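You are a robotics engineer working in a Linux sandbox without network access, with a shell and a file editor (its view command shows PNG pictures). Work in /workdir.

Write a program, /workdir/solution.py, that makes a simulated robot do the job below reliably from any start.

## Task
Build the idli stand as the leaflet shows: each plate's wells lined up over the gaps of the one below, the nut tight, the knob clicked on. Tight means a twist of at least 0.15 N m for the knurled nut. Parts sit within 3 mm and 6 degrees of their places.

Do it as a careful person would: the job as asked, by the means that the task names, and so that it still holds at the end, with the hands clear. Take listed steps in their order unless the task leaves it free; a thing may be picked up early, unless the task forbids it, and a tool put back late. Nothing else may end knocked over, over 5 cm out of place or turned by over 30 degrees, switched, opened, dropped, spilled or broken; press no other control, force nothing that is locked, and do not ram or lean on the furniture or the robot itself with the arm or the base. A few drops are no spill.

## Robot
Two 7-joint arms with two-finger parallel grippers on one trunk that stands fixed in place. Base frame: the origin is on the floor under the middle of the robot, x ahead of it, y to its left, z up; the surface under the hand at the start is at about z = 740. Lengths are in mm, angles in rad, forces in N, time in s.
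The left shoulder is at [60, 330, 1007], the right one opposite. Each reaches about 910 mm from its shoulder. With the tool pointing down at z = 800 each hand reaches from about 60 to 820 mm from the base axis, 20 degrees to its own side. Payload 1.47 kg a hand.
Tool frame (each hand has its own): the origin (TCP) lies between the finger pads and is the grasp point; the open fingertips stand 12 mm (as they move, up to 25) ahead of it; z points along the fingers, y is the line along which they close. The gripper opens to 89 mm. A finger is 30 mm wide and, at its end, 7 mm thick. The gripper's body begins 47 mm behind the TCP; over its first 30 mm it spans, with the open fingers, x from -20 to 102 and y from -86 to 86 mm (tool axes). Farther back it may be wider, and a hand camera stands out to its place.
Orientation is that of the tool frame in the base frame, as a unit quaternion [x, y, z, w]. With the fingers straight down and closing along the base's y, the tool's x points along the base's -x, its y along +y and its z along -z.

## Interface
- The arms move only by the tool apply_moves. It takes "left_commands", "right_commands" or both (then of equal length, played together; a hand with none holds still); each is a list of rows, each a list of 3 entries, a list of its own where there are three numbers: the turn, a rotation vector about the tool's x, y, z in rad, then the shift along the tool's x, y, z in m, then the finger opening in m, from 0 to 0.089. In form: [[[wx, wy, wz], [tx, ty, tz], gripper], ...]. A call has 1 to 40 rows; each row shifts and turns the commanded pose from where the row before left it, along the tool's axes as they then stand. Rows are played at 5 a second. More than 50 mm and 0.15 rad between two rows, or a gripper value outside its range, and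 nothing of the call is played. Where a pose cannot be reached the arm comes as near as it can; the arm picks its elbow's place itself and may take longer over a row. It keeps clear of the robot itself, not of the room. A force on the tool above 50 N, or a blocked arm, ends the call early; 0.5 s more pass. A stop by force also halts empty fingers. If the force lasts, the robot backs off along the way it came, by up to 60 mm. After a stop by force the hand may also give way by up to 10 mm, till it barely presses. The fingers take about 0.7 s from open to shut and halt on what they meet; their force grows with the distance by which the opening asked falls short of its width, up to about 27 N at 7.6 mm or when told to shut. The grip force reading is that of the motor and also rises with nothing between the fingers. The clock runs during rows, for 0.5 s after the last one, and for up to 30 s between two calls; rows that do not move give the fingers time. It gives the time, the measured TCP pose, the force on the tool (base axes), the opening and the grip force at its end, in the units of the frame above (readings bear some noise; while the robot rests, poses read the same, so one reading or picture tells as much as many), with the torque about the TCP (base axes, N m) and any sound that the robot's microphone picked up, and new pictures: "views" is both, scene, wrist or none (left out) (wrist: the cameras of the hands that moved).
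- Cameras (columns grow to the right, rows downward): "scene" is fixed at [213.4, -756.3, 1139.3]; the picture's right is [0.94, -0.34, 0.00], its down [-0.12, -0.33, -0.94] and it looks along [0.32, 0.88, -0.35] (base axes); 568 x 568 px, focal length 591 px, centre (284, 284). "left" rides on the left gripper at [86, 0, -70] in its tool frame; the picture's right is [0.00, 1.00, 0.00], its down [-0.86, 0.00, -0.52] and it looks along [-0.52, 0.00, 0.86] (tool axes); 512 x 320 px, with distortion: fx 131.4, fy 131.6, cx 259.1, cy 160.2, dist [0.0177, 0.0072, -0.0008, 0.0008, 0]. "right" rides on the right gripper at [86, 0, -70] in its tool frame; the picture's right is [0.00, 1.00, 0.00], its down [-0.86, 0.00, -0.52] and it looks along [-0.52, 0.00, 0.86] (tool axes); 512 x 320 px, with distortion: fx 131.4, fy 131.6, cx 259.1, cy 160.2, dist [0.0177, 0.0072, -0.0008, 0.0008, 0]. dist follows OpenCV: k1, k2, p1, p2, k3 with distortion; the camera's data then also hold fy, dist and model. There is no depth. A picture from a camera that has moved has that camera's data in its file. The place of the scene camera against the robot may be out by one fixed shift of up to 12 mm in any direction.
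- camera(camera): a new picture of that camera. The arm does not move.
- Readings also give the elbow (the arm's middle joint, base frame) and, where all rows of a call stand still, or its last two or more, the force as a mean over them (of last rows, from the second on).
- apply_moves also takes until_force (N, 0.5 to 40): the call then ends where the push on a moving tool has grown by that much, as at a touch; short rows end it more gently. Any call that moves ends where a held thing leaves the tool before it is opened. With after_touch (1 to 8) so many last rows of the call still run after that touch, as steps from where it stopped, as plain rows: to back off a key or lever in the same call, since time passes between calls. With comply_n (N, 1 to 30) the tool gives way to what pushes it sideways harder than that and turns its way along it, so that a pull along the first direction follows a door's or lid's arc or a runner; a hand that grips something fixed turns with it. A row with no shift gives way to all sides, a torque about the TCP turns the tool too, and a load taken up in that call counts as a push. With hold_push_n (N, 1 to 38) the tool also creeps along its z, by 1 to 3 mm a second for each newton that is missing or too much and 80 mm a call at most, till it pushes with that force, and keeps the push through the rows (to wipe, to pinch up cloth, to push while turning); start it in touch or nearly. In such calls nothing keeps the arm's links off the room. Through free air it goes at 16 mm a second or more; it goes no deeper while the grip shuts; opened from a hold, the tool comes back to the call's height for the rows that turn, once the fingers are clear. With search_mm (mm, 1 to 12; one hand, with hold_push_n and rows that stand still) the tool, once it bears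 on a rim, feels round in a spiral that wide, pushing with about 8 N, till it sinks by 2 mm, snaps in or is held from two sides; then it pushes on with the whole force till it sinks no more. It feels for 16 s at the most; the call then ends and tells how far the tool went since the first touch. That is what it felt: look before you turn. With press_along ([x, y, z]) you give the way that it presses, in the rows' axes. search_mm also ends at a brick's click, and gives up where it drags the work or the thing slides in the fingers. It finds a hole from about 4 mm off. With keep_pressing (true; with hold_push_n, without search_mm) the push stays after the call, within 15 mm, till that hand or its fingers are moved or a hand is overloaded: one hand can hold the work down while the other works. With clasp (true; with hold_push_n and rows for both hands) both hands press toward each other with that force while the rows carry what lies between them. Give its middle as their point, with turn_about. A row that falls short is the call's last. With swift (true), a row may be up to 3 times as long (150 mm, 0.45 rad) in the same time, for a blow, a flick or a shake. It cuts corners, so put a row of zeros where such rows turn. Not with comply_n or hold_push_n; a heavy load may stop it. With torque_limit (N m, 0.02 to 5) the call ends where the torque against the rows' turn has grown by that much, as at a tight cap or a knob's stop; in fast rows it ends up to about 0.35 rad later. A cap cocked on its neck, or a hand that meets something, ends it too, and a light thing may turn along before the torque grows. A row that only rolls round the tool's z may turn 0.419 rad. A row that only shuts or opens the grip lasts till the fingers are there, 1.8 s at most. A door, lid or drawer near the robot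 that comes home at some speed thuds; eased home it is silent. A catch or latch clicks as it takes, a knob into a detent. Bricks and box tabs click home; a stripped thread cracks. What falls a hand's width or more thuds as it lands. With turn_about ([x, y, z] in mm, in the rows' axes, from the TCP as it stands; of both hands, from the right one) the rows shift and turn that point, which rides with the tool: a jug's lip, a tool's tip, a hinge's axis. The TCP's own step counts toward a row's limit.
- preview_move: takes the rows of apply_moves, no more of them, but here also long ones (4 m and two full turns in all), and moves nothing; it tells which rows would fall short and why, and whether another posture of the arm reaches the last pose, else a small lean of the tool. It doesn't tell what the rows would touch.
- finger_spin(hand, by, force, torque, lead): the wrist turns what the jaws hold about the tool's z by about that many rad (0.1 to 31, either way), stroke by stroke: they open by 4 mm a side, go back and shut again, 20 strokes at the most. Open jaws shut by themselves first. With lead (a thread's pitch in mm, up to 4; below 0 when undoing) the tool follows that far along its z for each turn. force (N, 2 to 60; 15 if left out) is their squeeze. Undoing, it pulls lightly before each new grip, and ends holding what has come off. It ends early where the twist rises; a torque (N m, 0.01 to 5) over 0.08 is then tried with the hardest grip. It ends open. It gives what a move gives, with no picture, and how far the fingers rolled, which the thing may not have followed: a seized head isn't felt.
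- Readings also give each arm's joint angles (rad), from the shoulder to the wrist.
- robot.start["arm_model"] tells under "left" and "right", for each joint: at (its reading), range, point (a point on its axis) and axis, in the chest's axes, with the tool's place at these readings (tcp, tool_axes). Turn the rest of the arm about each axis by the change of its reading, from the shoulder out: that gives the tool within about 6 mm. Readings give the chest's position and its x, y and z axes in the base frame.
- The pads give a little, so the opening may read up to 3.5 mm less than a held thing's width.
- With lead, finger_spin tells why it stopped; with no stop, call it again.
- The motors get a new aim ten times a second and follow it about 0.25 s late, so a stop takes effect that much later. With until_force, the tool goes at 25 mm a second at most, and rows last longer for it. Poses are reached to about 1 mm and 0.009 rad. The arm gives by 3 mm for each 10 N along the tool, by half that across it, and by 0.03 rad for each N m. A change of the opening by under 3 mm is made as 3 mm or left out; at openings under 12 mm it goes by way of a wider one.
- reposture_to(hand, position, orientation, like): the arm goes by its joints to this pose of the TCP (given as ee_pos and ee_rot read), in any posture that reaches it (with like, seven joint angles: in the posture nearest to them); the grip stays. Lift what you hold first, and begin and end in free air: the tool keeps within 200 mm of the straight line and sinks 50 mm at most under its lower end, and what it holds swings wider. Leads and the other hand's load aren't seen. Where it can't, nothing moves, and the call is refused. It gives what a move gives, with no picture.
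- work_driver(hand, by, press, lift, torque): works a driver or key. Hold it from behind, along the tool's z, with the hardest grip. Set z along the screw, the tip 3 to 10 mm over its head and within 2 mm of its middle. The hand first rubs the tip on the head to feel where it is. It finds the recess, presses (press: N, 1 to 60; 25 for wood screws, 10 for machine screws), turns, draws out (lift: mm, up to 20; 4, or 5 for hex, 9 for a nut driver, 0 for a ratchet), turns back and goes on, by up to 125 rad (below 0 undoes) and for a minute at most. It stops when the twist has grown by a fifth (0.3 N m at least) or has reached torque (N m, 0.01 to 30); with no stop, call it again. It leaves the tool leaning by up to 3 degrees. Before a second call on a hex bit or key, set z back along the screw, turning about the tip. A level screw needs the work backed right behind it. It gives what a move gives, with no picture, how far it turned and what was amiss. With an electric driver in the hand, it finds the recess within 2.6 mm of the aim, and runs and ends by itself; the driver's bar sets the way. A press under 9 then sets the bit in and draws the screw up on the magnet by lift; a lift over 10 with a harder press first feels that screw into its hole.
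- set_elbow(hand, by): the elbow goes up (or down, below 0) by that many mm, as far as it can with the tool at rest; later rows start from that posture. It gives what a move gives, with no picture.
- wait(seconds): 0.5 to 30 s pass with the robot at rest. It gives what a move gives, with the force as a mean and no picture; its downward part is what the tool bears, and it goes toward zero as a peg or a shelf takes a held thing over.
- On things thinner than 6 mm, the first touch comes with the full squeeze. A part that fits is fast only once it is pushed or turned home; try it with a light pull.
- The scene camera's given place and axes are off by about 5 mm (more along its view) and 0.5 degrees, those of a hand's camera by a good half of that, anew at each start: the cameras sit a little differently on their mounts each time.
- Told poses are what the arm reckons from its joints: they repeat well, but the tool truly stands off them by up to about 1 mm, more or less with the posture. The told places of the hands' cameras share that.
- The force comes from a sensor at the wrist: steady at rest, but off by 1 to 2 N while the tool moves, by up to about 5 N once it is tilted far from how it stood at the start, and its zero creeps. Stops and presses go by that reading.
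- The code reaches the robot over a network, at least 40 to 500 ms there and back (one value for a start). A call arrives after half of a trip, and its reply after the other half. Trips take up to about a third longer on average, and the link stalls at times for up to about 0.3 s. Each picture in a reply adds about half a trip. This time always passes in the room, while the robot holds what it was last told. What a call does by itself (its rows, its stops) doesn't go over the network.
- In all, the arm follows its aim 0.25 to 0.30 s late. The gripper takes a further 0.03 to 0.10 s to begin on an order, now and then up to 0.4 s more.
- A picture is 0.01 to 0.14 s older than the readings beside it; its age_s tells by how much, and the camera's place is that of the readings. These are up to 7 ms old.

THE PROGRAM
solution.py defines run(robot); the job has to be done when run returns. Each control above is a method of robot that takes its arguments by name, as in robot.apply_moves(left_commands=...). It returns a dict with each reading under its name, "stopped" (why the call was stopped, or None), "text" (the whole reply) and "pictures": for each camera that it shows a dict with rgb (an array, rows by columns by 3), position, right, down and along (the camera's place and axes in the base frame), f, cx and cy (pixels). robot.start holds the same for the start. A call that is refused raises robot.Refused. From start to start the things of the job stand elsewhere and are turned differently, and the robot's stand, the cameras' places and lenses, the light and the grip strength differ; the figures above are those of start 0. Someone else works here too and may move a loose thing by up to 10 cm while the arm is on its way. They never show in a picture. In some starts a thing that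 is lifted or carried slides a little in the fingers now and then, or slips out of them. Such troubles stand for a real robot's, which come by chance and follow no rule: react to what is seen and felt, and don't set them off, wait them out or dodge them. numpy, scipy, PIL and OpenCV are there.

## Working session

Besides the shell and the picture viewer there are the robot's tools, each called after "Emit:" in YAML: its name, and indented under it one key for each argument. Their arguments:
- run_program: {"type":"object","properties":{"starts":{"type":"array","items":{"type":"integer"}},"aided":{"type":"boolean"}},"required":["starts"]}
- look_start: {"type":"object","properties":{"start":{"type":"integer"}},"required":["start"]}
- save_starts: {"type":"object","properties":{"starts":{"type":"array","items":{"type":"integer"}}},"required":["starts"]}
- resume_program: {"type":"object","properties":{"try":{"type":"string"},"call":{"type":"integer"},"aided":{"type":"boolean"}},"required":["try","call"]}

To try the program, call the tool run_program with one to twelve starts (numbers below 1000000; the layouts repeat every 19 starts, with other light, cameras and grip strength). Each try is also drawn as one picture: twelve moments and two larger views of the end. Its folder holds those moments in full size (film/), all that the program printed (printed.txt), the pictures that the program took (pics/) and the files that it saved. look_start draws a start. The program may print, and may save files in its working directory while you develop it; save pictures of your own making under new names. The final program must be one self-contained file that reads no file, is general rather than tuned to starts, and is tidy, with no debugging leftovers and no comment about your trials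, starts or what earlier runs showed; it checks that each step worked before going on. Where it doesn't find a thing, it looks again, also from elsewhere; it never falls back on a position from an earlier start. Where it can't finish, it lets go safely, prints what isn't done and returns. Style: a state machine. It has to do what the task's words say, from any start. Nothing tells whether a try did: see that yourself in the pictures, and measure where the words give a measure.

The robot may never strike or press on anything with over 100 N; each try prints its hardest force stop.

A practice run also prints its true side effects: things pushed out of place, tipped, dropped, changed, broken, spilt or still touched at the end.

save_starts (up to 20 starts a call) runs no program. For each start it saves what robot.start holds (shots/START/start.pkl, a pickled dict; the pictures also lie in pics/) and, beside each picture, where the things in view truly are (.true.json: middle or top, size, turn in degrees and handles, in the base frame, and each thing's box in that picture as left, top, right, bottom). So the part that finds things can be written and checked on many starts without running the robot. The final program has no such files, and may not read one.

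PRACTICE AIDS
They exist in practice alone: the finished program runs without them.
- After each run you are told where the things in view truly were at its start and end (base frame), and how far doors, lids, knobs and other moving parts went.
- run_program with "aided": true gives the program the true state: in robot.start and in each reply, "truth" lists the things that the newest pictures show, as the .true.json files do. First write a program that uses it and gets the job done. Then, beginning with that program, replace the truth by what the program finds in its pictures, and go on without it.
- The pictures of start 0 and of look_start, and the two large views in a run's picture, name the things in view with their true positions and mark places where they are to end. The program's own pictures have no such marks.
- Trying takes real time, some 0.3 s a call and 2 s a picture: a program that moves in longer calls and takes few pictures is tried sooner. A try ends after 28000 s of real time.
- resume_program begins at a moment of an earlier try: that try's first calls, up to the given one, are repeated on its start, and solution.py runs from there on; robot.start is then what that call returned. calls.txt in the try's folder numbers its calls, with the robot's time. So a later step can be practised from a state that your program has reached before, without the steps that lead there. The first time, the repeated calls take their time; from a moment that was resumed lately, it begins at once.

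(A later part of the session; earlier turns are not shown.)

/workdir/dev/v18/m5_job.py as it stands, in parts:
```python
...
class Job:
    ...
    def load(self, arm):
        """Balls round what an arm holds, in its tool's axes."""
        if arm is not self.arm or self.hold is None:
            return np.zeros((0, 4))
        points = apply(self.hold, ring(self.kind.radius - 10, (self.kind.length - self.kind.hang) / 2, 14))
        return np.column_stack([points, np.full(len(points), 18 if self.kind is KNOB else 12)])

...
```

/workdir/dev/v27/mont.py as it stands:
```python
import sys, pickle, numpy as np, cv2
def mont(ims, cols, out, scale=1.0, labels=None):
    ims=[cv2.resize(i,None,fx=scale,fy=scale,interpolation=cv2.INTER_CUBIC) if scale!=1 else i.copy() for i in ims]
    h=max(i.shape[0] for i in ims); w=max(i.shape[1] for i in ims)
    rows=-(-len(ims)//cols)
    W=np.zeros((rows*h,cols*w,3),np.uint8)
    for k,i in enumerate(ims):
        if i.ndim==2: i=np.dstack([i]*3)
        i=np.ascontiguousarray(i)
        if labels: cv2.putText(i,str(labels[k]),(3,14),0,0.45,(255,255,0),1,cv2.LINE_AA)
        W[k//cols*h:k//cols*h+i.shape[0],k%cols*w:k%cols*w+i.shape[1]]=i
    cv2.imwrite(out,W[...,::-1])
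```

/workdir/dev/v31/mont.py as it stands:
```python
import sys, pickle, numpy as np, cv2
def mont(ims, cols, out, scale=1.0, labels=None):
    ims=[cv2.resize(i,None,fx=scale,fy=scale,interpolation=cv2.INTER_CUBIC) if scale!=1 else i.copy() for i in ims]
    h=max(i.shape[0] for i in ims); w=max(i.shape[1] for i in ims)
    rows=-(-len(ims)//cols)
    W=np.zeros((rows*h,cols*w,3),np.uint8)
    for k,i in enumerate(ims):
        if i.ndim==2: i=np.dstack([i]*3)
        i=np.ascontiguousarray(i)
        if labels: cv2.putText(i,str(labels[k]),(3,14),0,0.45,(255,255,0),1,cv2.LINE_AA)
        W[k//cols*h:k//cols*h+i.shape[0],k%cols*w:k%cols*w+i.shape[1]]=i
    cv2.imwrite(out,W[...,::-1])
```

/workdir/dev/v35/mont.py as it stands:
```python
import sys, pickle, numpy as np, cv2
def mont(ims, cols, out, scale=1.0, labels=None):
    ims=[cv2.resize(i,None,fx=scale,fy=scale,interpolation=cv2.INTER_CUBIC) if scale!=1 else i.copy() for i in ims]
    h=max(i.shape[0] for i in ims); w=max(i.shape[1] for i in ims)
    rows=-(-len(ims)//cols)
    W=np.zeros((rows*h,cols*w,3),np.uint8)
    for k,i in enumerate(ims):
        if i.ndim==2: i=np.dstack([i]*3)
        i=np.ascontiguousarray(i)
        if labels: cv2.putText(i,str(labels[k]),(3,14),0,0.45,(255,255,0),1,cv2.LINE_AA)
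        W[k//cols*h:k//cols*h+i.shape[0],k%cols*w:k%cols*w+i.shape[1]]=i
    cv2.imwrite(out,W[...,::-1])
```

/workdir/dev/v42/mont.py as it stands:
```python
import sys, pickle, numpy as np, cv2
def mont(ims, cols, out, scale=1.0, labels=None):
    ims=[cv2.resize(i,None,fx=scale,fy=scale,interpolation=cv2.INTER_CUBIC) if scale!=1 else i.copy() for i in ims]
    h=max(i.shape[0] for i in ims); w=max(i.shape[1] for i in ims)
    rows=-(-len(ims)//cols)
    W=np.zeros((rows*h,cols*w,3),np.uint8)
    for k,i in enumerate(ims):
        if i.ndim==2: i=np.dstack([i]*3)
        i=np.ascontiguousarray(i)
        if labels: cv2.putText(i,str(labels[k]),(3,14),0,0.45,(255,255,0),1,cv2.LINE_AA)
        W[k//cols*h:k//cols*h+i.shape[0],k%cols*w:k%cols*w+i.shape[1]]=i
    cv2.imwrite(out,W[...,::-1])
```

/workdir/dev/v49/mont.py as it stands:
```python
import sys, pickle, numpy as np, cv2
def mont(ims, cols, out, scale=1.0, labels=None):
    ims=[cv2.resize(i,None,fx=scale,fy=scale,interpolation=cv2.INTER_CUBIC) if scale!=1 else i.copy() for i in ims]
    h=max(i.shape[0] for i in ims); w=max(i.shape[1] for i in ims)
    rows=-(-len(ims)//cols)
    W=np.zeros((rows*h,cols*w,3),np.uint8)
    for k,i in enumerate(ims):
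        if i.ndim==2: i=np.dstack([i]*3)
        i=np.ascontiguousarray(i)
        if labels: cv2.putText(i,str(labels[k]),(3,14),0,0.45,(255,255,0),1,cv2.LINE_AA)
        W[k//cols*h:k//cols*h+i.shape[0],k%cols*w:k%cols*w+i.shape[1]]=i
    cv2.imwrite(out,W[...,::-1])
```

Emit:
run_program:
  starts: [232,234,235,236,237,238,239,240,241,242,243,244]
  aided: false

```text
start 232: the program ran to its end; ended at 1457 s after 516 calls; force stops 0; side effects: none; picture: runs/050_start232/film.png
truly, at the start (base frame, mm): idli stand foot middle [571.0, 112.0, 832.0], turned -103.0 degrees; idli plate middle [493.0, 461.0, 759.0], turned 100.0 degrees; brass spacer middle [672.0, 535.0, 755.0], turned 15.0 degrees; idli plate middle [493.0, 289.0, 759.0], turned 165.0 degrees; brass spacer middle [635.0, 250.0, 759.0], turned 90.0 degrees; idli plate middle [647.0, 375.0, 759.0], turned 130.0 degrees; brass spacer middle [695.0, 250.0, 759.0], turned 90.0 degrees; idli plate middle [486.0, -71.0, 759.0], turned -171.0 degrees; brass spacer middle [628.0, -34.0, 759.0], turned 89.0 degrees; idli plate middle [482.0, -243.0, 759.0], turned 114.0 degrees; brass spacer middle [748.0, -197.0, 746.0], turned 180.0 degrees; drip hood middle [638.0, -160.0, 759.0], turned 89.0 degrees; knurled nut middle [805.0, -170.0, 746.0], turned -10.0 degrees; black lifting knob middle [675.0, -267.0, 764.0], turned 43.0 degrees; plate board middle [570.0, 375.0, 749.0], turned -90.0 degrees; hood board middle [561.0, -158.0, 749.0], turned -91.0 degrees
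truly, at the end (base frame, mm): idli stand foot middle [572.0, 112.0, 832.0], turned -105.0 degrees; idli plate middle [573.0, 112.0, 838.0], turned 12.0 degrees; idli plate middle [573.0, 112.0, 791.0], turned 132.0 degrees; idli plate middle [573.0, 112.0, 815.0], turned 72.0 degrees; idli plate middle [572.0, 112.0, 767.0], turned -166.0 degrees; idli plate middle [572.0, 113.0, 862.0], turned -169.0 degrees; drip hood middle [572.0, 113.0, 886.0], turned 91.0 degrees; knurled nut middle [572.0, 112.0, 902.0], turned -69.0 degrees; plate board middle [570.0, 375.0, 749.0], turned -90.0 degrees; folded orange t-shirt middle [585.0, -694.0, 771.0], turned -89.0 degrees; folded white t-shirt middle [595.0, -690.0, 750.0], turned -91.0 degrees
The idli stand is built.

start 234: the program ran to its end; ended at 1527 s after 620 calls; force stops 0; side effects: none; picture: runs/050_start234/film.png
truly, at the start (base frame, mm): idli stand foot middle [542.0, 146.0, 832.0], turned 87.0 degrees; idli plate middle [404.0, 566.0, 758.0], turned 9.0 degrees; brass spacer middle [573.0, 585.0, 755.0], turned 9.0 degrees; idli plate middle [443.0, 339.0, 759.0], turned 165.0 degrees; brass spacer middle [608.0, 293.0, 755.0], turned -41.0 degrees; idli plate middle [597.0, 425.0, 759.0], turned 130.0 degrees; brass spacer middle [645.0, 300.0, 759.0], turned 90.0 degrees; idli plate middle [437.0, -17.0, 759.0], turned -171.0 degrees; brass spacer middle [638.0, 31.0, 755.0], turned 44.0 degrees; idli plate middle [434.0, -189.0, 759.0], turned 114.0 degrees; brass spacer middle [575.0, -231.0, 759.0], turned 89.0 degrees; drip hood middle [589.0, -106.0, 759.0], turned 89.0 degrees; knurled nut middle [705.0, -141.0, 746.0], turned -15.0 degrees; black lifting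 knob middle [685.0, -236.0, 755.0], turned 102.0 degrees; hood board middle [512.0, -104.0, 749.0], turned -91.0 degrees; plate board middle [520.0, 425.0, 749.0], turned -90.0 degrees
truly, at the end (base frame, mm): idli stand foot middle [542.0, 144.0, 832.0], turned 82.0 degrees; idli plate middle [542.0, 144.0, 863.0], turned -50.0 degrees; idli plate middle [543.0, 144.0, 791.0], turned 129.0 degrees; idli plate middle [542.0, 145.0, 839.0], turned 130.0 degrees; idli plate middle [543.0, 144.0, 767.0], turned -170.0 degrees; idli plate middle [542.0, 145.0, 815.0], turned 69.0 degrees; drip hood middle [543.0, 144.0, 887.0], turned 107.0 degrees; knurled nut middle [542.0, 144.0, 903.0], turned -33.0 degrees; black lifting knob middle [542.0, 144.0, 928.0], turned 103.0 degrees; plate board middle [520.0, 425.0, 749.0], turned -90.0 degrees; folded orange t-shirt middle [535.0, -645.0, 771.0], turned -89.0 degrees; folded white t-shirt middle [545.0, -641.0, 750.0], turned -91.0 degrees
grasp: the spacer has left the fingers
carry: the hood has left the fingers
The idli stand is built.

start 235: the program ran to its end; ended at 1137 s after 427 calls; force stops 0; side effects: none; picture: runs/050_start235/film.png
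truly, at the start (base frame, mm): idli stand foot middle [524.0, 162.0, 832.0], turned -92.0 degrees; idli plate middle [443.0, 511.0, 759.0], turned 100.0 degrees; brass spacer middle [633.0, 577.0, 755.0], turned -11.0 degrees; idli plate middle [443.0, 339.0, 759.0], turned 165.0 degrees; brass spacer middle [585.0, 300.0, 759.0], turned 90.0 degrees; idli plate middle [597.0, 425.0, 759.0], turned 130.0 degrees; brass spacer middle [645.0, 300.0, 759.0], turned 90.0 degrees; idli plate middle [443.0, -19.0, 759.0], turned -170.0 degrees; brass spacer middle [585.0, 20.0, 759.0], turned 90.0 degrees; idli plate middle [443.0, -191.0, 759.0], turned 115.0 degrees; brass spacer middle [585.0, -230.0, 759.0], turned 90.0 degrees; drip hood middle [597.0, -105.0, 759.0], turned 90.0 degrees; knurled nut middle [645.0, 20.0, 755.0], turned 90.0 degrees; black lifting knob middle [692.0, -218.0, 755.0], turned 122.0 degrees; hood board middle [520.0, -105.0, 749.0], turned -90.0 degrees; plate board middle [520.0, 425.0, 749.0], turned -90.0 degrees
truly, at the end (base frame, mm): idli stand foot middle [522.0, 162.0, 832.0], turned -95.0 degrees; idli plate middle [522.0, 161.0, 838.0], turned 11.0 degrees; idli plate middle [522.0, 162.0, 791.0], turned 131.0 degrees; idli plate middle [522.0, 161.0, 815.0], turned 71.0 degrees; idli plate middle [521.0, 162.0, 767.0], turned -168.0 degrees; idli plate middle [522.0, 162.0, 862.0], turned -169.0 degrees; drip hood middle [521.0, 162.0, 886.0], turned 79.0 degrees; knurled nut middle [522.0, 162.0, 902.0], turned -17.0 degrees; black lifting knob middle [522.0, 162.0, 928.0], turned 121.0 degrees; plate board middle [520.0, 425.0, 749.0], turned -90.0 degrees; folded orange t-shirt middle [535.0, -644.0, 771.0], turned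 -89.0 degrees; folded white t-shirt middle [545.0, -640.0, 750.0], turned -91.0 degrees
The idli stand is built.

start 236: the program ran to its end; ended at 1216 s after 490 calls; force stops 0; side effects: none; picture: runs/050_start236/film.png
truly, at the start (base frame, mm): idli stand foot middle [599.0, 114.0, 832.0], turned -94.0 degrees; idli plate middle [446.0, 481.0, 759.0], turned -104.0 degrees; brass spacer middle [667.0, 537.0, 755.0], turned -131.0 degrees; idli plate middle [493.0, 289.0, 759.0], turned 165.0 degrees; brass spacer middle [635.0, 250.0, 759.0], turned 90.0 degrees; idli plate middle [647.0, 375.0, 759.0], turned 130.0 degrees; brass spacer middle [695.0, 250.0, 759.0], turned 90.0 degrees; idli plate middle [493.0, -69.0, 759.0], turned -170.0 degrees; brass spacer middle [635.0, -30.0, 759.0], turned 90.0 degrees; idli plate middle [493.0, -241.0, 759.0], turned 115.0 degrees; brass spacer middle [651.0, -279.0, 758.0], turned 36.0 degrees; drip hood middle [647.0, -155.0, 759.0], turned 90.0 degrees; knurled nut middle [691.0, -18.0, 755.0], turned 121.0 degrees; black lifting knob middle [802.0, -284.0, 755.0], turned 176.0 degrees; hood board middle [570.0, -155.0, 749.0], turned -90.0 degrees; plate board middle [570.0, 375.0, 749.0], turned -90.0 degrees
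truly, at the end (base frame, mm): idli stand foot middle [600.0, 112.0, 832.0], turned -97.0 degrees; idli plate middle [601.0, 112.0, 862.0], turned 173.0 degrees; idli plate middle [601.0, 112.0, 815.0], turned 174.0 degrees; idli plate middle [600.0, 111.0, 839.0], turned 114.0 degrees; idli plate middle [600.0, 112.0, 767.0], turned 176.0 degrees; idli plate middle [600.0, 111.0, 791.0], turned 115.0 degrees; drip hood middle [600.0, 112.0, 886.0], turned 78.0 degrees; knurled nut middle [600.0, 112.0, 902.0], turned 22.0 degrees; black lifting knob middle [600.0, 112.0, 928.0], turned -169.0 degrees; plate board middle [570.0, 375.0, 749.0], turned -90.0 degrees; folded orange t-shirt middle [585.0, -695.0, 771.0], turned -89.0 degrees; folded white t-shirt middle [595.0, -691.0, 750.0], turned -91.0 degrees
The idli stand is built.

start 237: the program ran to its end; ended at 1646 s after 685 calls; force stops 0; side effects: none; picture: runs/050_start237/film.png
truly, at the start (base frame, mm): idli stand foot middle [440.0, 66.0, 832.0], turned -9.0 degrees; idli plate middle [393.0, 411.0, 759.0], turned 100.0 degrees; brass spacer middle [620.0, 496.0, 751.0], turned -15.0 degrees; idli plate middle [393.0, 239.0, 759.0], turned 165.0 degrees; brass spacer middle [548.0, 192.0, 758.0], turned -150.0 degrees; idli plate middle [547.0, 325.0, 759.0], turned 130.0 degrees; brass spacer middle [595.0, 200.0, 759.0], turned 90.0 degrees; idli plate middle [391.0, -114.0, 759.0], turned -172.0 degrees; brass spacer middle [534.0, -80.0, 759.0], turned 88.0 degrees; idli plate middle [386.0, -286.0, 759.0], turned 113.0 degrees; brass spacer middle [526.0, -330.0, 759.0], turned 88.0 degrees; drip hood middle [542.0, -205.0, 759.0], turned 88.0 degrees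; knurled nut middle [743.0, -261.0, 746.0], turned -148.0 degrees; black lifting knob middle [600.0, -335.0, 764.0], turned 106.0 degrees; hood board middle [465.0, -203.0, 749.0], turned -92.0 degrees; plate board middle [470.0, 325.0, 749.0], turned -90.0 degrees
truly, at the end (base frame, mm): idli stand foot middle [442.0, 67.0, 832.0], turned -10.0 degrees; idli plate middle [443.0, 68.0, 839.0], turned 101.0 degrees; idli plate middle [443.0, 67.0, 767.0], turned 163.0 degrees; idli plate middle [443.0, 68.0, 815.0], turned 162.0 degrees; idli plate middle [443.0, 68.0, 791.0], turned -137.0 degrees; idli plate middle [443.0, 68.0, 863.0], turned 161.0 degrees; drip hood middle [442.0, 67.0, 887.0], turned 86.0 degrees; knurled nut middle [442.0, 67.0, 903.0], turned -147.0 degrees; black lifting knob middle [442.0, 67.0, 928.0], turned 106.0 degrees; plate board middle [470.0, 325.0, 749.0], turned -90.0 degrees; folded orange t-shirt middle [485.0, -744.0, 771.0], turned -89.0 degrees; folded white t-shirt middle [495.0, -740.0, 750.0], turned -91.0 degrees; red napkin middle [627.0, 627.0, 755.0], its own corners [[659.0, 660.0, 741.0], [709.0, 610.0, 741.0], [672.0, 550.0, 741.0], [536.0, 702.0, 741.0]], 32% lying open; hood board middle [465.0, -203.0, 749.0], turned -92.0 degrees
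grasp: the spacer has left the fingers
carry: the plate has left the fingers
regrip: the plate is not on the rod
choose: no spacer is in sight and in reach
The idli stand is built.

start 238: the program ran to its end; ended at 1508 s after 650 calls; force stops 0; side effects: none; picture: runs/050_start238/film.png
truly, at the start (base frame, mm): idli stand foot middle [661.0, 5.0, 832.0], turned -10.0 degrees; idli plate middle [500.0, 374.0, 759.0], turned 174.0 degrees; brass spacer middle [627.0, 408.0, 755.0], turned -118.0 degrees; idli plate middle [543.0, 189.0, 759.0], turned 165.0 degrees; brass spacer middle [685.0, 150.0, 759.0], turned 90.0 degrees; idli plate middle [697.0, 275.0, 759.0], turned 130.0 degrees; brass spacer middle [761.0, 146.0, 757.0], turned 94.0 degrees; idli plate middle [543.0, -169.0, 759.0], turned -170.0 degrees; brass spacer middle [685.0, -130.0, 759.0], turned 90.0 degrees; idli plate middle [543.0, -341.0, 759.0], turned 115.0 degrees; brass spacer middle [685.0, -380.0, 759.0], turned 90.0 degrees; drip hood middle [697.0, -255.0, 759.0], turned 90.0 degrees; knurled nut middle [849.0, -344.0, 746.0], turned -110.0 degrees; black lifting knob middle [737.0, -373.0, 764.0], turned 42.0 degrees; striped tea towel middle [166.0, 780.0, 987.0], its own corners [[307.0, 787.0, 862.0], [32.0, 793.0, 861.0], [32.0, 771.0, 870.0], [305.0, 775.0, 869.0]], 6% lying open; hood board middle [620.0, -255.0, 749.0], turned -90.0 degrees
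truly, at the end (base frame, mm): idli stand foot middle [662.0, 7.0, 832.0], turned -17.0 degrees; idli plate middle [662.0, 7.0, 838.0], turned -159.0 degrees; idli plate middle [662.0, 8.0, 767.0], turned 143.0 degrees; idli plate middle [662.0, 8.0, 815.0], turned 141.0 degrees; idli plate middle [662.0, 8.0, 791.0], turned -158.0 degrees; idli plate middle [662.0, 8.0, 862.0], turned 139.0 degrees; drip hood middle [662.0, 8.0, 886.0], turned 88.0 degrees; knurled nut middle [662.0, 7.0, 902.0], turned 158.0 degrees; black lifting knob middle [662.0, 7.0, 928.0], turned 42.0 degrees; plate board middle [620.0, 275.0, 749.0], turned -90.0 degrees; hood board middle [620.0, -255.0, 749.0], turned -90.0 degrees
approach: the nut is not where it was seen
The idli stand is built.

start 239: the program ran to its end; ended at 1579 s after 621 calls; force stops 0; side effects: none; picture: runs/050_start239/film.png
truly, at the start (base frame, mm): idli stand foot middle [615.0, 106.0, 832.0], turned -99.0 degrees; idli plate middle [543.0, 461.0, 759.0], turned 100.0 degrees; brass spacer middle [730.0, 509.0, 755.0], turned 94.0 degrees; idli plate middle [543.0, 289.0, 759.0], turned 165.0 degrees; brass spacer middle [685.0, 250.0, 759.0], turned 90.0 degrees; idli plate middle [697.0, 375.0, 759.0], turned 130.0 degrees; brass spacer middle [745.0, 250.0, 759.0], turned 90.0 degrees; idli plate middle [537.0, -71.0, 759.0], turned -173.0 degrees; brass spacer middle [882.0, -191.0, 746.0], turned 142.0 degrees; idli plate middle [528.0, -243.0, 759.0], turned 112.0 degrees; brass spacer middle [795.0, -275.0, 746.0], turned 115.0 degrees; drip hood middle [687.0, -165.0, 759.0], turned 87.0 degrees; knurled nut middle [741.0, -43.0, 755.0], turned 87.0 degrees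; black lifting knob middle [728.0, -293.0, 764.0], turned 87.0 degrees; hood board middle [610.0, -161.0, 749.0], turned -93.0 degrees; plate board middle [620.0, 375.0, 749.0], turned -90.0 degrees
truly, at the end (base frame, mm): idli stand foot middle [616.0, 107.0, 832.0], turned -100.0 degrees; idli plate middle [616.0, 107.0, 839.0], turned 135.0 degrees; idli plate middle [616.0, 108.0, 791.0], turned 134.0 degrees; idli plate middle [616.0, 108.0, 815.0], turned 74.0 degrees; idli plate middle [616.0, 108.0, 767.0], turned -166.0 degrees; idli plate middle [617.0, 107.0, 863.0], turned 75.0 degrees; drip hood middle [616.0, 107.0, 886.0], turned 94.0 degrees; knurled nut middle [616.0, 107.0, 902.0], turned 18.0 degrees; black lifting knob middle [616.0, 107.0, 928.0], turned 87.0 degrees; plate board middle [620.0, 375.0, 749.0], turned -90.0 degrees; folded orange t-shirt middle [635.0, -694.0, 771.0], turned -89.0 degrees; folded white t-shirt middle [645.0, -690.0, 750.0], turned -91.0 degrees
approach: the spacer is not where it was seen
carry: the knob has left the fingers
The idli stand is built.

start 240: the program ran to its end; ended at 2345 s after 1093 calls; force stops 0; side effects: none; picture: runs/050_start240/film.png
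truly, at the start (base frame, mm): idli stand foot middle [515.0, 114.0, 832.0], turned -75.0 degrees; idli plate middle [393.0, 461.0, 759.0], turned 100.0 degrees; brass spacer middle [577.0, 520.0, 755.0], turned 30.0 degrees; idli plate middle [346.0, 203.0, 756.0], turned 100.0 degrees; brass spacer middle [553.0, 233.0, 755.0], turned 161.0 degrees; idli plate middle [547.0, 375.0, 759.0], turned 130.0 degrees; brass spacer middle [595.0, 250.0, 759.0], turned 90.0 degrees; idli plate middle [393.0, -69.0, 759.0], turned -170.0 degrees; brass spacer middle [535.0, -30.0, 759.0], turned 90.0 degrees; idli plate middle [393.0, -241.0, 759.0], turned 115.0 degrees; brass spacer middle [535.0, -280.0, 759.0], turned 90.0 degrees; drip hood middle [547.0, -155.0, 759.0], turned 90.0 degrees; knurled nut middle [595.0, -30.0, 755.0], turned 90.0 degrees; black lifting knob middle [595.0, -280.0, 764.0], turned 90.0 degrees; plate board middle [470.0, 375.0, 749.0], turned -90.0 degrees; hood board middle [470.0, -155.0, 749.0], turned -90.0 degrees
truly, at the end (base frame, mm): idli stand foot middle [515.0, 114.0, 832.0], turned -75.0 degrees; idli plate middle [515.0, 114.0, 839.0], turned 59.0 degrees; brass spacer middle [577.0, 520.0, 755.0], turned 30.0 degrees; idli plate middle [515.0, 114.0, 767.0], turned 118.0 degrees; idli plate middle [515.0, 113.0, 815.0], turned 119.0 degrees; brass spacer middle [515.0, 114.0, 856.0], turned 90.0 degrees; idli plate middle [434.0, 126.0, 753.0], turned -180.0 degrees; idli plate middle [515.0, 114.0, 791.0], turned 179.0 degrees; drip hood middle [547.0, -155.0, 759.0], turned 90.0 degrees; knurled nut middle [595.0, -30.0, 755.0], turned 90.0 degrees; black lifting knob middle [595.0, -280.0, 764.0], turned 90.0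 degrees; plate board middle [470.0, 375.0, 749.0], turned -90.0 degrees; folded orange t-shirt middle [485.0, -694.0, 771.0], turned -89.0 degrees; folded white t-shirt middle [495.0, -690.0, 750.0], turned -91.0 degrees; red napkin middle [627.0, 677.0, 755.0], its own corners [[659.0, 710.0, 741.0], [709.0, 660.0, 741.0], [672.0, 599.0, 741.0], [536.0, 752.0, 741.0]], 32% lying open
carry: the plate has left the fingers
regrip: the plate is not on the rod
carry: the stand is not where it was seen
approach: the plate is not where it was seen
carry: the plate has left the fingers
choose: no plate is in sight and in reach
choose: no plate is in sight and in reach
choose: no plate is in sight and in reach
choose: no plate is in sight and in reach
choose: no plate is in sight and in reach
choose: no plate is in sight and in reach
choose: no plate is in sight and in reach
choose: no plate is in sight and in reach
choose: no plate is in sight and in reach
choose: no plate is in sight and in reach
choose: no plate is in sight and in reach
choose: no plate is in sight and in reach
Not done: plate (step 9), spacer (step 10), hood (step 11), nut (step 12), knob (step 13)

start 241: the program ran to its end; ended at 1457 s after 550 calls; force stops 0; side effects: none; picture: runs/050_start241/film.png
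truly, at the start (base frame, mm): idli stand foot middle [661.0, 201.0, 832.0], turned -88.0 degrees; idli plate middle [543.0, 561.0, 759.0], turned 100.0 degrees; brass spacer middle [668.0, 634.0, 755.0], turned 157.0 degrees; idli plate middle [478.0, 227.0, 750.0], turned -77.0 degrees; brass spacer middle [688.0, 332.0, 755.0], turned -84.0 degrees; idli plate middle [697.0, 475.0, 759.0], turned 130.0 degrees; brass spacer middle [744.0, 335.0, 758.0], turned 173.0 degrees; idli plate middle [527.0, 29.0, 759.0], turned -170.0 degrees; brass spacer middle [668.0, 69.0, 759.0], turned 90.0 degrees; idli plate middle [528.0, -143.0, 759.0], turned 115.0 degrees; brass spacer middle [652.0, -184.0, 755.0], turned -10.0 degrees; drip hood middle [681.0, -56.0, 759.0], turned 90.0 degrees; knurled nut middle [728.0, 70.0, 755.0], turned 90.0 degrees; black lifting knob middle [789.0, -165.0, 755.0], turned -84.0 degrees; hood board middle [604.0, -56.0, 749.0], turned -90.0 degrees; plate board middle [620.0, 475.0, 749.0], turned -90.0 degrees
truly, at the end (base frame, mm): idli stand foot middle [661.0, 200.0, 832.0], turned -90.0 degrees; idli plate middle [661.0, 201.0, 815.0], turned 72.0 degrees; idli plate middle [661.0, 200.0, 791.0], turned -107.0 degrees; idli plate middle [661.0, 200.0, 838.0], turned 131.0 degrees; idli plate middle [661.0, 201.0, 767.0], turned -167.0 degrees; idli plate middle [661.0, 200.0, 862.0], turned -170.0 degrees; drip hood middle [661.0, 200.0, 886.0], turned 100.0 degrees; knurled nut middle [661.0, 200.0, 902.0], turned 7.0 degrees; black lifting knob middle [661.0, 200.0, 928.0], turned -70.0 degrees; plate board middle [620.0, 475.0, 749.0], turned -90.0 degrees; folded orange t-shirt middle [635.0, -594.0, 771.0], turned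 -89.0 degrees; folded white t-shirt middle [645.0, -590.0, 750.0], turned -91.0 degrees
carry: the nut has left the fingers
The idli stand is built.

start 242: the program ran to its end; ended at 1565 s after 543 calls; force stops 0; side effects: none; picture: runs/050_start242/film.png
truly, at the start (base frame, mm): idli stand foot middle [643.0, 165.0, 832.0], turned -88.0 degrees; idli plate middle [490.0, 574.0, 759.0], turned -80.0 degrees; brass spacer middle [633.0, 583.0, 755.0], turned -17.0 degrees; idli plate middle [543.0, 339.0, 759.0], turned 165.0 degrees; brass spacer middle [687.0, 282.0, 755.0], turned 118.0 degrees; idli plate middle [697.0, 425.0, 759.0], turned 130.0 degrees; brass spacer middle [745.0, 300.0, 759.0], turned 90.0 degrees; idli plate middle [528.0, -20.0, 759.0], turned -169.0 degrees; brass spacer middle [670.0, 20.0, 759.0], turned 91.0 degrees; idli plate middle [530.0, -192.0, 759.0], turned 116.0 degrees; brass spacer middle [672.0, -230.0, 759.0], turned 91.0 degrees; drip hood middle [683.0, -105.0, 759.0], turned 91.0 degrees; knurled nut middle [730.0, 21.0, 755.0], turned 91.0 degrees; black lifting knob middle [798.0, -215.0, 755.0], turned -180.0 degrees; hood board middle [606.0, -105.0, 749.0], turned -89.0 degrees; plate board middle [620.0, 425.0, 749.0], turned -90.0 degrees
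truly, at the end (base frame, mm): idli stand foot middle [643.0, 162.0, 832.0], turned -93.0 degrees; idli plate middle [644.0, 162.0, 862.0], turned 173.0 degrees; idli plate middle [643.0, 162.0, 815.0], turned 174.0 degrees; idli plate middle [644.0, 162.0, 838.0], turned 113.0 degrees; idli plate middle [644.0, 163.0, 767.0], turned 176.0 degrees; idli plate middle [644.0, 162.0, 791.0], turned 115.0 degrees; drip hood middle [644.0, 162.0, 886.0], turned 88.0 degrees; knurled nut middle [643.0, 162.0, 902.0], turned -25.0 degrees; black lifting knob middle [643.0, 162.0, 928.0], turned -165.0 degrees; plate board middle [620.0, 425.0, 749.0], turned -90.0 degrees; folded orange t-shirt middle [635.0, -644.0, 771.0], turned -89.0 degrees; folded white t-shirt middle [645.0, -640.0, 750.0], turned -91.0 degrees
approach: the plate is not where it was seen
The idli stand is built.

start 243: the program ran to its end; ended at 1397 s after 493 calls; force stops 0; side effects: none; picture: runs/050_start243/film.png
truly, at the start (base frame, mm): idli stand foot middle [460.0, 210.0, 832.0], turned -90.0 degrees; idli plate middle [343.0, 561.0, 759.0], turned 100.0 degrees; brass spacer middle [558.0, 608.0, 755.0], turned -128.0 degrees; idli plate middle [277.0, 218.0, 750.0], turned -109.0 degrees; brass spacer middle [464.0, 333.0, 755.0], turned -32.0 degrees; idli plate middle [497.0, 475.0, 759.0], turned 130.0 degrees; brass spacer middle [545.0, 350.0, 759.0], turned 90.0 degrees; idli plate middle [344.0, 25.0, 759.0], turned -171.0 degrees; brass spacer middle [670.0, -56.0, 746.0], turned 143.0 degrees; idli plate middle [340.0, -147.0, 759.0], turned 114.0 degrees; brass spacer middle [481.0, -189.0, 759.0], turned 89.0 degrees; drip hood middle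 [496.0, -65.0, 759.0], turned 89.0 degrees; knurled nut middle [547.0, 59.0, 755.0], turned 89.0 degrees; black lifting knob middle [541.0, -191.0, 764.0], turned 89.0 degrees; hood board middle [419.0, -63.0, 749.0], turned -91.0 degrees; plate board middle [420.0, 475.0, 749.0], turned -90.0 degrees
truly, at the end (base frame, mm): idli plate middle [458.0, 210.0, 838.0], turned 66.0 degrees; idli plate middle [457.0, 210.0, 767.0], turned -112.0 degrees; idli plate middle [458.0, 210.0, 815.0], turned 127.0 degrees; idli plate middle [458.0, 210.0, 791.0], turned -173.0 degrees; idli plate middle [458.0, 210.0, 862.0], turned 125.0 degrees; drip hood middle [457.0, 210.0, 886.0], turned 76.0 degrees; knurled nut middle [458.0, 210.0, 902.0], turned -30.0 degrees; black lifting knob middle [458.0, 210.0, 928.0], turned 119.0 degrees; folded orange t-shirt middle [435.0, -595.0, 771.0], turned -89.0 degrees; plate board middle [420.0, 475.0, 749.0], turned -90.0 degrees; folded white t-shirt middle [445.0, -590.0, 750.0], turned -91.0 degrees
The idli stand is built.

start 244: the program ran to its end; ended at 1407 s after 571 calls; force stops 0; side effects: none; picture: runs/050_start244/film.png
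truly, at the start (base frame, mm): idli stand foot middle [523.0, 111.0, 832.0], turned -174.0 degrees; idli plate middle [385.0, 427.0, 759.0], turned -25.0 degrees; brass spacer middle [591.0, 552.0, 749.0], turned 21.0 degrees; idli plate middle [347.0, 209.0, 755.0], turned -1.0 degrees; brass spacer middle [562.0, 318.0, 755.0], turned 10.0 degrees; idli plate middle [637.0, 424.0, 757.0], turned 4.0 degrees; brass spacer middle [517.0, 295.0, 755.0], turned -122.0 degrees; idli plate middle [393.0, -69.0, 759.0], turned -170.0 degrees; brass spacer middle [535.0, -30.0, 759.0], turned 90.0 degrees; idli plate middle [380.0, -253.0, 759.0], turned 94.0 degrees; brass spacer middle [535.0, -280.0, 759.0], turned 90.0 degrees; drip hood middle [547.0, -155.0, 759.0], turned 90.0 degrees; knurled nut middle [702.0, -223.0, 746.0], turned -59.0 degrees; black lifting knob middle [595.0, -280.0, 764.0], turned 90.0 degrees; hood board middle [470.0, -155.0, 749.0], turned -90.0 degrees; plate board middle [470.0, 375.0, 749.0], turned -90.0 degrees
truly, at the end (base frame, mm): idli stand foot middle [525.0, 112.0, 832.0], turned -179.0 degrees; idli plate middle [526.0, 112.0, 839.0], turned -5.0 degrees; brass spacer middle [526.0, 111.0, 879.0], turned 76.0 degrees; idli plate middle [526.0, 111.0, 791.0], turned -5.0 degrees; idli plate middle [525.0, 111.0, 863.0], turned -65.0 degrees; idli plate middle [525.0, 112.0, 767.0], turned 176.0 degrees; idli plate middle [526.0, 112.0, 815.0], turned 55.0 degrees; drip hood middle [526.0, 111.0, 886.0], turned 75.0 degrees; knurled nut middle [525.0, 112.0, 902.0], turned -134.0 degrees; black lifting knob middle [525.0, 112.0, 928.0], turned 90.0 degrees; plate board middle [470.0, 375.0, 749.0], turned -90.0 degrees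; folded orange t-shirt middle [485.0, -695.0, 771.0], turned -89.0 degrees; folded white t-shirt middle [495.0, -691.0, 750.0], turned -91.0 degrees; red napkin middle [628.0, 676.0, 755.0], its own corners [[659.0, 710.0, 741.0], [709.0, 660.0, 741.0], [672.0, 598.0, 741.0], [536.0, 752.0, 741.0]], 32% lying open
grasp: the plate has left the fingers
grasp: the hood has left the fingers
The idli stand is built.
```

```bash
cd /workdir/dev; python3 - <<'E'
import sys; sys.path.insert(0,'.')
import cv2, json, os, numpy as np
from mont import mont
d='/workdir/runs/050_start240/pics/'
fs=sorted((f for f in os.listdir(d) if f.endswith('png')),key=lambda f:int(f.split('_')[0]))
print(len(fs))
for f in fs[-45:]:
    print(f[:-4],np.round(json.load(open(d+f[:-3]+'json'))['position']).astype(int),end='; ')
ims=[];lab=[]
for f in fs[-15:]:
    j=json.load(open(d+f[:-3]+'json')); p=np.array([460,120,770.])-j['position']; z=p@j['along']; x=j['cx']+j['f']*(p@j['right'])/z; y=j['cy']+j['f']*(p@j['down'])/z
    ims.append(cv2.getRectSubPix(np.ascontiguousarray(cv2.imread(d+f)[...,::-1]),(140,120),(x,y))); lab.append(f[:-4])
mont(ims,5,'o_240.png',2,lab)
E
cat t_lib.py | head -60; cat t_choose.py; awk '{printf "%s:%.0f:%s ", $1,$2,substr($4,1,1)}' ../runs/050_start240/calls.txt | cut -d' ' -f 380-560
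```

```text
309
1003_right [ 282 -136 1130]; 1005_right [ 393   28 1070]; 1007_right [ 490  -35 1070]; 1013_right [ 603   -9 1070]; 1021_left [ 534  303 1114]; 1023_left [ 529  527 1119]; 1025_left [ 309  441 1129]; 1028_left [ 372  204 1129]; 1031_left [ 429  -66 1100]; 1035_left [ 392  199 1070]; 1039_left [ 490  261 1070]; 1044_left [ 602  236 1070]; 1051_right [ 529 -155 1115]; 1053_right [ 515 -370 1120]; 1055_right [ 290 -290 1131]; 1057_right [ 373  -52 1131]; 1059_right [ 392   28 1070]; 1061_right [ 490  -34 1071]; 1067_right [ 602   -9 1071]; 1074_left [ 488  254 1119]; 1076_left [ 514  430 1124]; 1078_left [ 365  350 1129]; 1080_left [ 392  200 1070]; 1084_left [ 490  261 1070]; 1090_left [ 602  236 1070]; 1097_right [ 486 -104 1120]; 1099_right [ 502 -275 1126]; 1101_right [ 355 -202 1130]; 1103_right [ 393   28 1070]; 1105_right [ 489  -34 1070]; 1111_right [ 603   -9 1070]; 1118_left [ 424  182 1125]; 1121_left [ 586  378 1119]; 1123_left [ 429  510 1129]; 1125_left [ 288  280 1129]; 1127_left [ 393  200 1070]; 1131_left [ 488  261 1070]; 1136_left [ 602  236 1070]; 1143_right [ 423  -30 1125]; 1146_right [ 578 -226 1120]; 1148_right [ 415 -352 1130]; 1150_right [ 282 -136 1130]; 1152_right [ 393   27 1070]; 1154_right [ 490  -34 1070]; 1160_right [ 603   -9 1070]; import sys,glob,pickle,time,os
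from mont import mont
for f in ('m0_head','m1_arm','m3_view','m3_fit','m3_shape','m3_find','m2_hand','m4_plan','m5_job'):
    if os.path.exists(f+'.py'): exec(compile(open(f+'.py').read(),f+'.py','exec'))
np.set_printoptions(precision=2,suppress=True,linewidth=190)
KN={'idli plate':PLATE,'brass spacer':SPACER,'drip hood':HOOD,'knurled nut':NUT,'black lifting knob':KNOB}
def tpose(t):
    k=KN[t['name']]; h=k.length+k.hang
    return shift(*t['centre'])@turn('z',(t['yaw']-30)*DEG)@shift(0,0,k.hang-h/2)
def loadrun(run,start=None):
    return pickle.load(open(glob.glob(f'/workdir/runs/{run:03d}_start{"*" if start is None else start}/log.pkl')[0],'rb'))
def starts(run): return sorted(int(p.split('start')[-1]) for p in glob.glob(f'/workdir/runs/{run:03d}_start*') if os.path.exists(p+'/log.pkl'))
def mkview(e,c,mount):
    p=dict(e['pictures'][c]); p['rgb']=cv2.imdecode(p['rgb'],1)
    C=np.eye(4); C[:3,:3]=Rotation.from_matrix(np.transpose([p[a] for a in ('right','down','along')])).as_matrix()
    v=View(p,placed(C@np.linalg.inv(MOUNT),e[c+'_ee_pos']),mount,e[c+'_opening']); v.e=e; v.side=c; v.raw=p['rgb']; return v
def calib(L,c):
    vs=[mkview(e,c,MOUNT) for e in L if c in e.get('pictures',{}) and e.get(c+'_opening',0)>88][:4]
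    for v in vs: v.pose=MOUNT; v.open[2:-2,2:-2]=1
    o=segments(apply(np.linalg.inv(MOUNT),np.vstack([GRIPPER_EDGES,GRIPPER_EDGES*[1,-1,1]])),1.0)
    d,s=fit(lambda e:o,MOUNT,vs,[1.8,1.8,3.6,.004,.004,.004]); return MOUNT@np.linalg.inv(d)@MOUNT
def allviews(L,mounts=None):
    M=mounts or {c:calib(L,c) for c in SIDES}
    return [mkview(e,c,M[c]) for e in L for c in e.get('pictures',{}) if c!='scene' and c+'_ee_pos' in e]
def alltruth(L):
    out={}
    for e in L:
        for t in e.get('truth') or []: out[(t['name'],tuple(np.round(np.array(t['centre'])/15)))]=t
    return list(out.values())
def zoom(v,pts,centre,half,k,gamma=0.7):
    c=np.round(v.project(np.array([centre],float))[0]).astype(int)
    im=cv2.getRectSubPix(v.raw,(2*half,2*half),(float(c[0])-0.5,float(c[1])-0.5)); im=(255*(im/255.)**gamma).astype(np.uint8)
    im=cv2.resize(im,None,fx=k,fy=k,interpolation=cv2.INTER_CUBIC)
    for p in (v.project(pts) if len(pts) else []):
        q=np.round((p-c+half+0.5)*k-0.5).astype(int)
        if (q>=0).all() and (q<2*half*k).all(): im[q[1],q[0]]=(255,0,0)
    return im
# t_choose.py run start call ... : what would be planned after this survey
from t_rims import *
def show(p):
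    if not p: return 'NONE'
    z=p.grasp[:3,2]; return '%s %s %s %s tilt %.0f cost %.2f tool z %s y %s skew %d -> %s'%(p.arm.side,p.part.kind.name,'RIM' if p.by_rim else 'rod' if p.goal.on_rod else 'spot',p.part.middle.round(),tilt_of(p.part.pose)/DEG,p.cost,z.round(1),p.grasp[:3,1].round(1),p.skew,p.goal.position.round())
if __name__=='__main__':
  a=list(map(int,sys.argv[2:]))
  for st,c in zip(a[::2],a[1::2]):
    run=int(sys.argv[1]); L=loadrun(run,st); M=L[0]['mounts']; i,j=[s for s in surveys(L) if s[0]>=c][0]; job=world_at(L,i); w=job.world
    V=[mkview(e,s,M[s]) for e in L[i+1:j] for s in e.get('pictures',{}) if s!='scene']; T=truth_of(L[i+1:j]); w.update(V); k=STEPS[len(w.stack)]
    for p in w.parts:
        t=min(T,key=lambda t:np.linalg.norm(t['centre']-p.middle))
        if p.kind.hang and t['tilt']>90: p.pose=p.rim@turn('x',np.pi)@shift(0,0,-p.kind.rim_z)
        if p.kind is k and not k.hang and w.distance_of(p)<130:
            p.pose,sh=w.measure_part(p,near_views(V,p.middle)); p.pose=moved(p.pose,t['centre']-p.middle)
    w.parts=[p for p in w.parts if p.kind is not k or w.distance_of(p)<130 or p.overturned or setattr(p,'kind',replace(k))]
    t0=time.time(); p=job.planner.choose(k,job.arm); print(st,c,'seat',w.seat_z,['r%.0f'%w.distance_of(x) for x in w.parts if x.kind is k],show(p),'%.0fs'%(time.time()-t0),flush=True)
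380:810:a 381:813:a 382:814:a 383:816:a 384:818:a 385:823:a 386:825:a 387:828:r 388:830:r 389:831:r 390:835:a 391:837:a 392:842:a 393:844:a 394:846:a 395:847:a 396:849:a 397:851:a 398:858:a 399:859:a 400:861:a 401:863:a 402:865:a 403:866:a 404:868:a 405:872:a 406:877:a 407:882:a 408:885:a 409:886:a 410:889:a 411:892:a 412:893:a 413:895:r 414:897:r 415:899:r 416:901:r 417:903:r 418:905:r 419:907:r 420:909:r 421:911:r 422:913:a 423:915:a 424:918:a 425:920:a 426:923:a 427:924:a 428:926:a 429:927:a 430:929:a 431:935:a 432:936:a 433:939:a 434:941:a 435:942:a 436:944:a 437:945:a 438:950:a 439:954:a 440:959:a 441:961:a 442:963:a 443:964:a 444:966:a 445:970:a 446:972:a 447:974:r 448:976:a 449:978:a 450:983:a 451:985:a 452:987:a 453:988:a 454:990:a 455:992:a 456:994:a 457:997:a 458:998:a 459:1001:a 460:1003:a 461:1004:a 462:1006:a 463:1007:a 464:1011:a 465:1013:a 466:1014:a 467:1016:a 468:1017:a 469:1022:a 470:1026:a 471:1030:a 472:1033:a 473:1034:a 474:1037:a 475:1039:a 476:1041:a 477:1044:r 478:1047:a 479:1049:a 480:1051:a 481:1054:a 482:1056:a 483:1057:a 484:1059:a 485:1061:a 486:1066:a 487:1068:a 488:1071:a 489:1073:a 490:1074:a 491:1076:a 492:1078:a 493:1082:a 494:1087:a 495:1088:a 496:1090:a 497:1091:a 498:1098:a 499:1099:a 500:1100:a 501:1104:a 502:1106:a 503:1108:a 504:1109:a 505:1112:a 506:1115:a 507:1117:a 508:1118:r 509:1121:a 510:1123:a 511:1127:a 512:1130:a 513:1132:a 514:1133:a 515:1135:a 516:1137:a 517:1140:a 518:1141:a 519:1144:a 520:1146:a 521:1147:a 522:1149:a 523:1150:a 524:1155:a 525:1160:a 526:1162:a 527:1165:a 528:1166:a 529:1169:a 530:1171:a 531:1172:a 532:1174:r 533:1176:r 534:1178:r 535:1180:r 536:1181:a 537:1183:r 538:1184:a 539:1186:r 540:1187:a 541:1189:r 542:1191:a 543:1192:a 544:1194:a 545:1195:r 546:1197:a 547:1198:a 548:1200:a 549:1202:r 550:1204:r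 551:1205:a 552:1207:a 553:1208:a 554:1210:r 555:1212:r 556:1215:r 557:1216:r 558:1218:a 559:1220:r 560:1221:a
```

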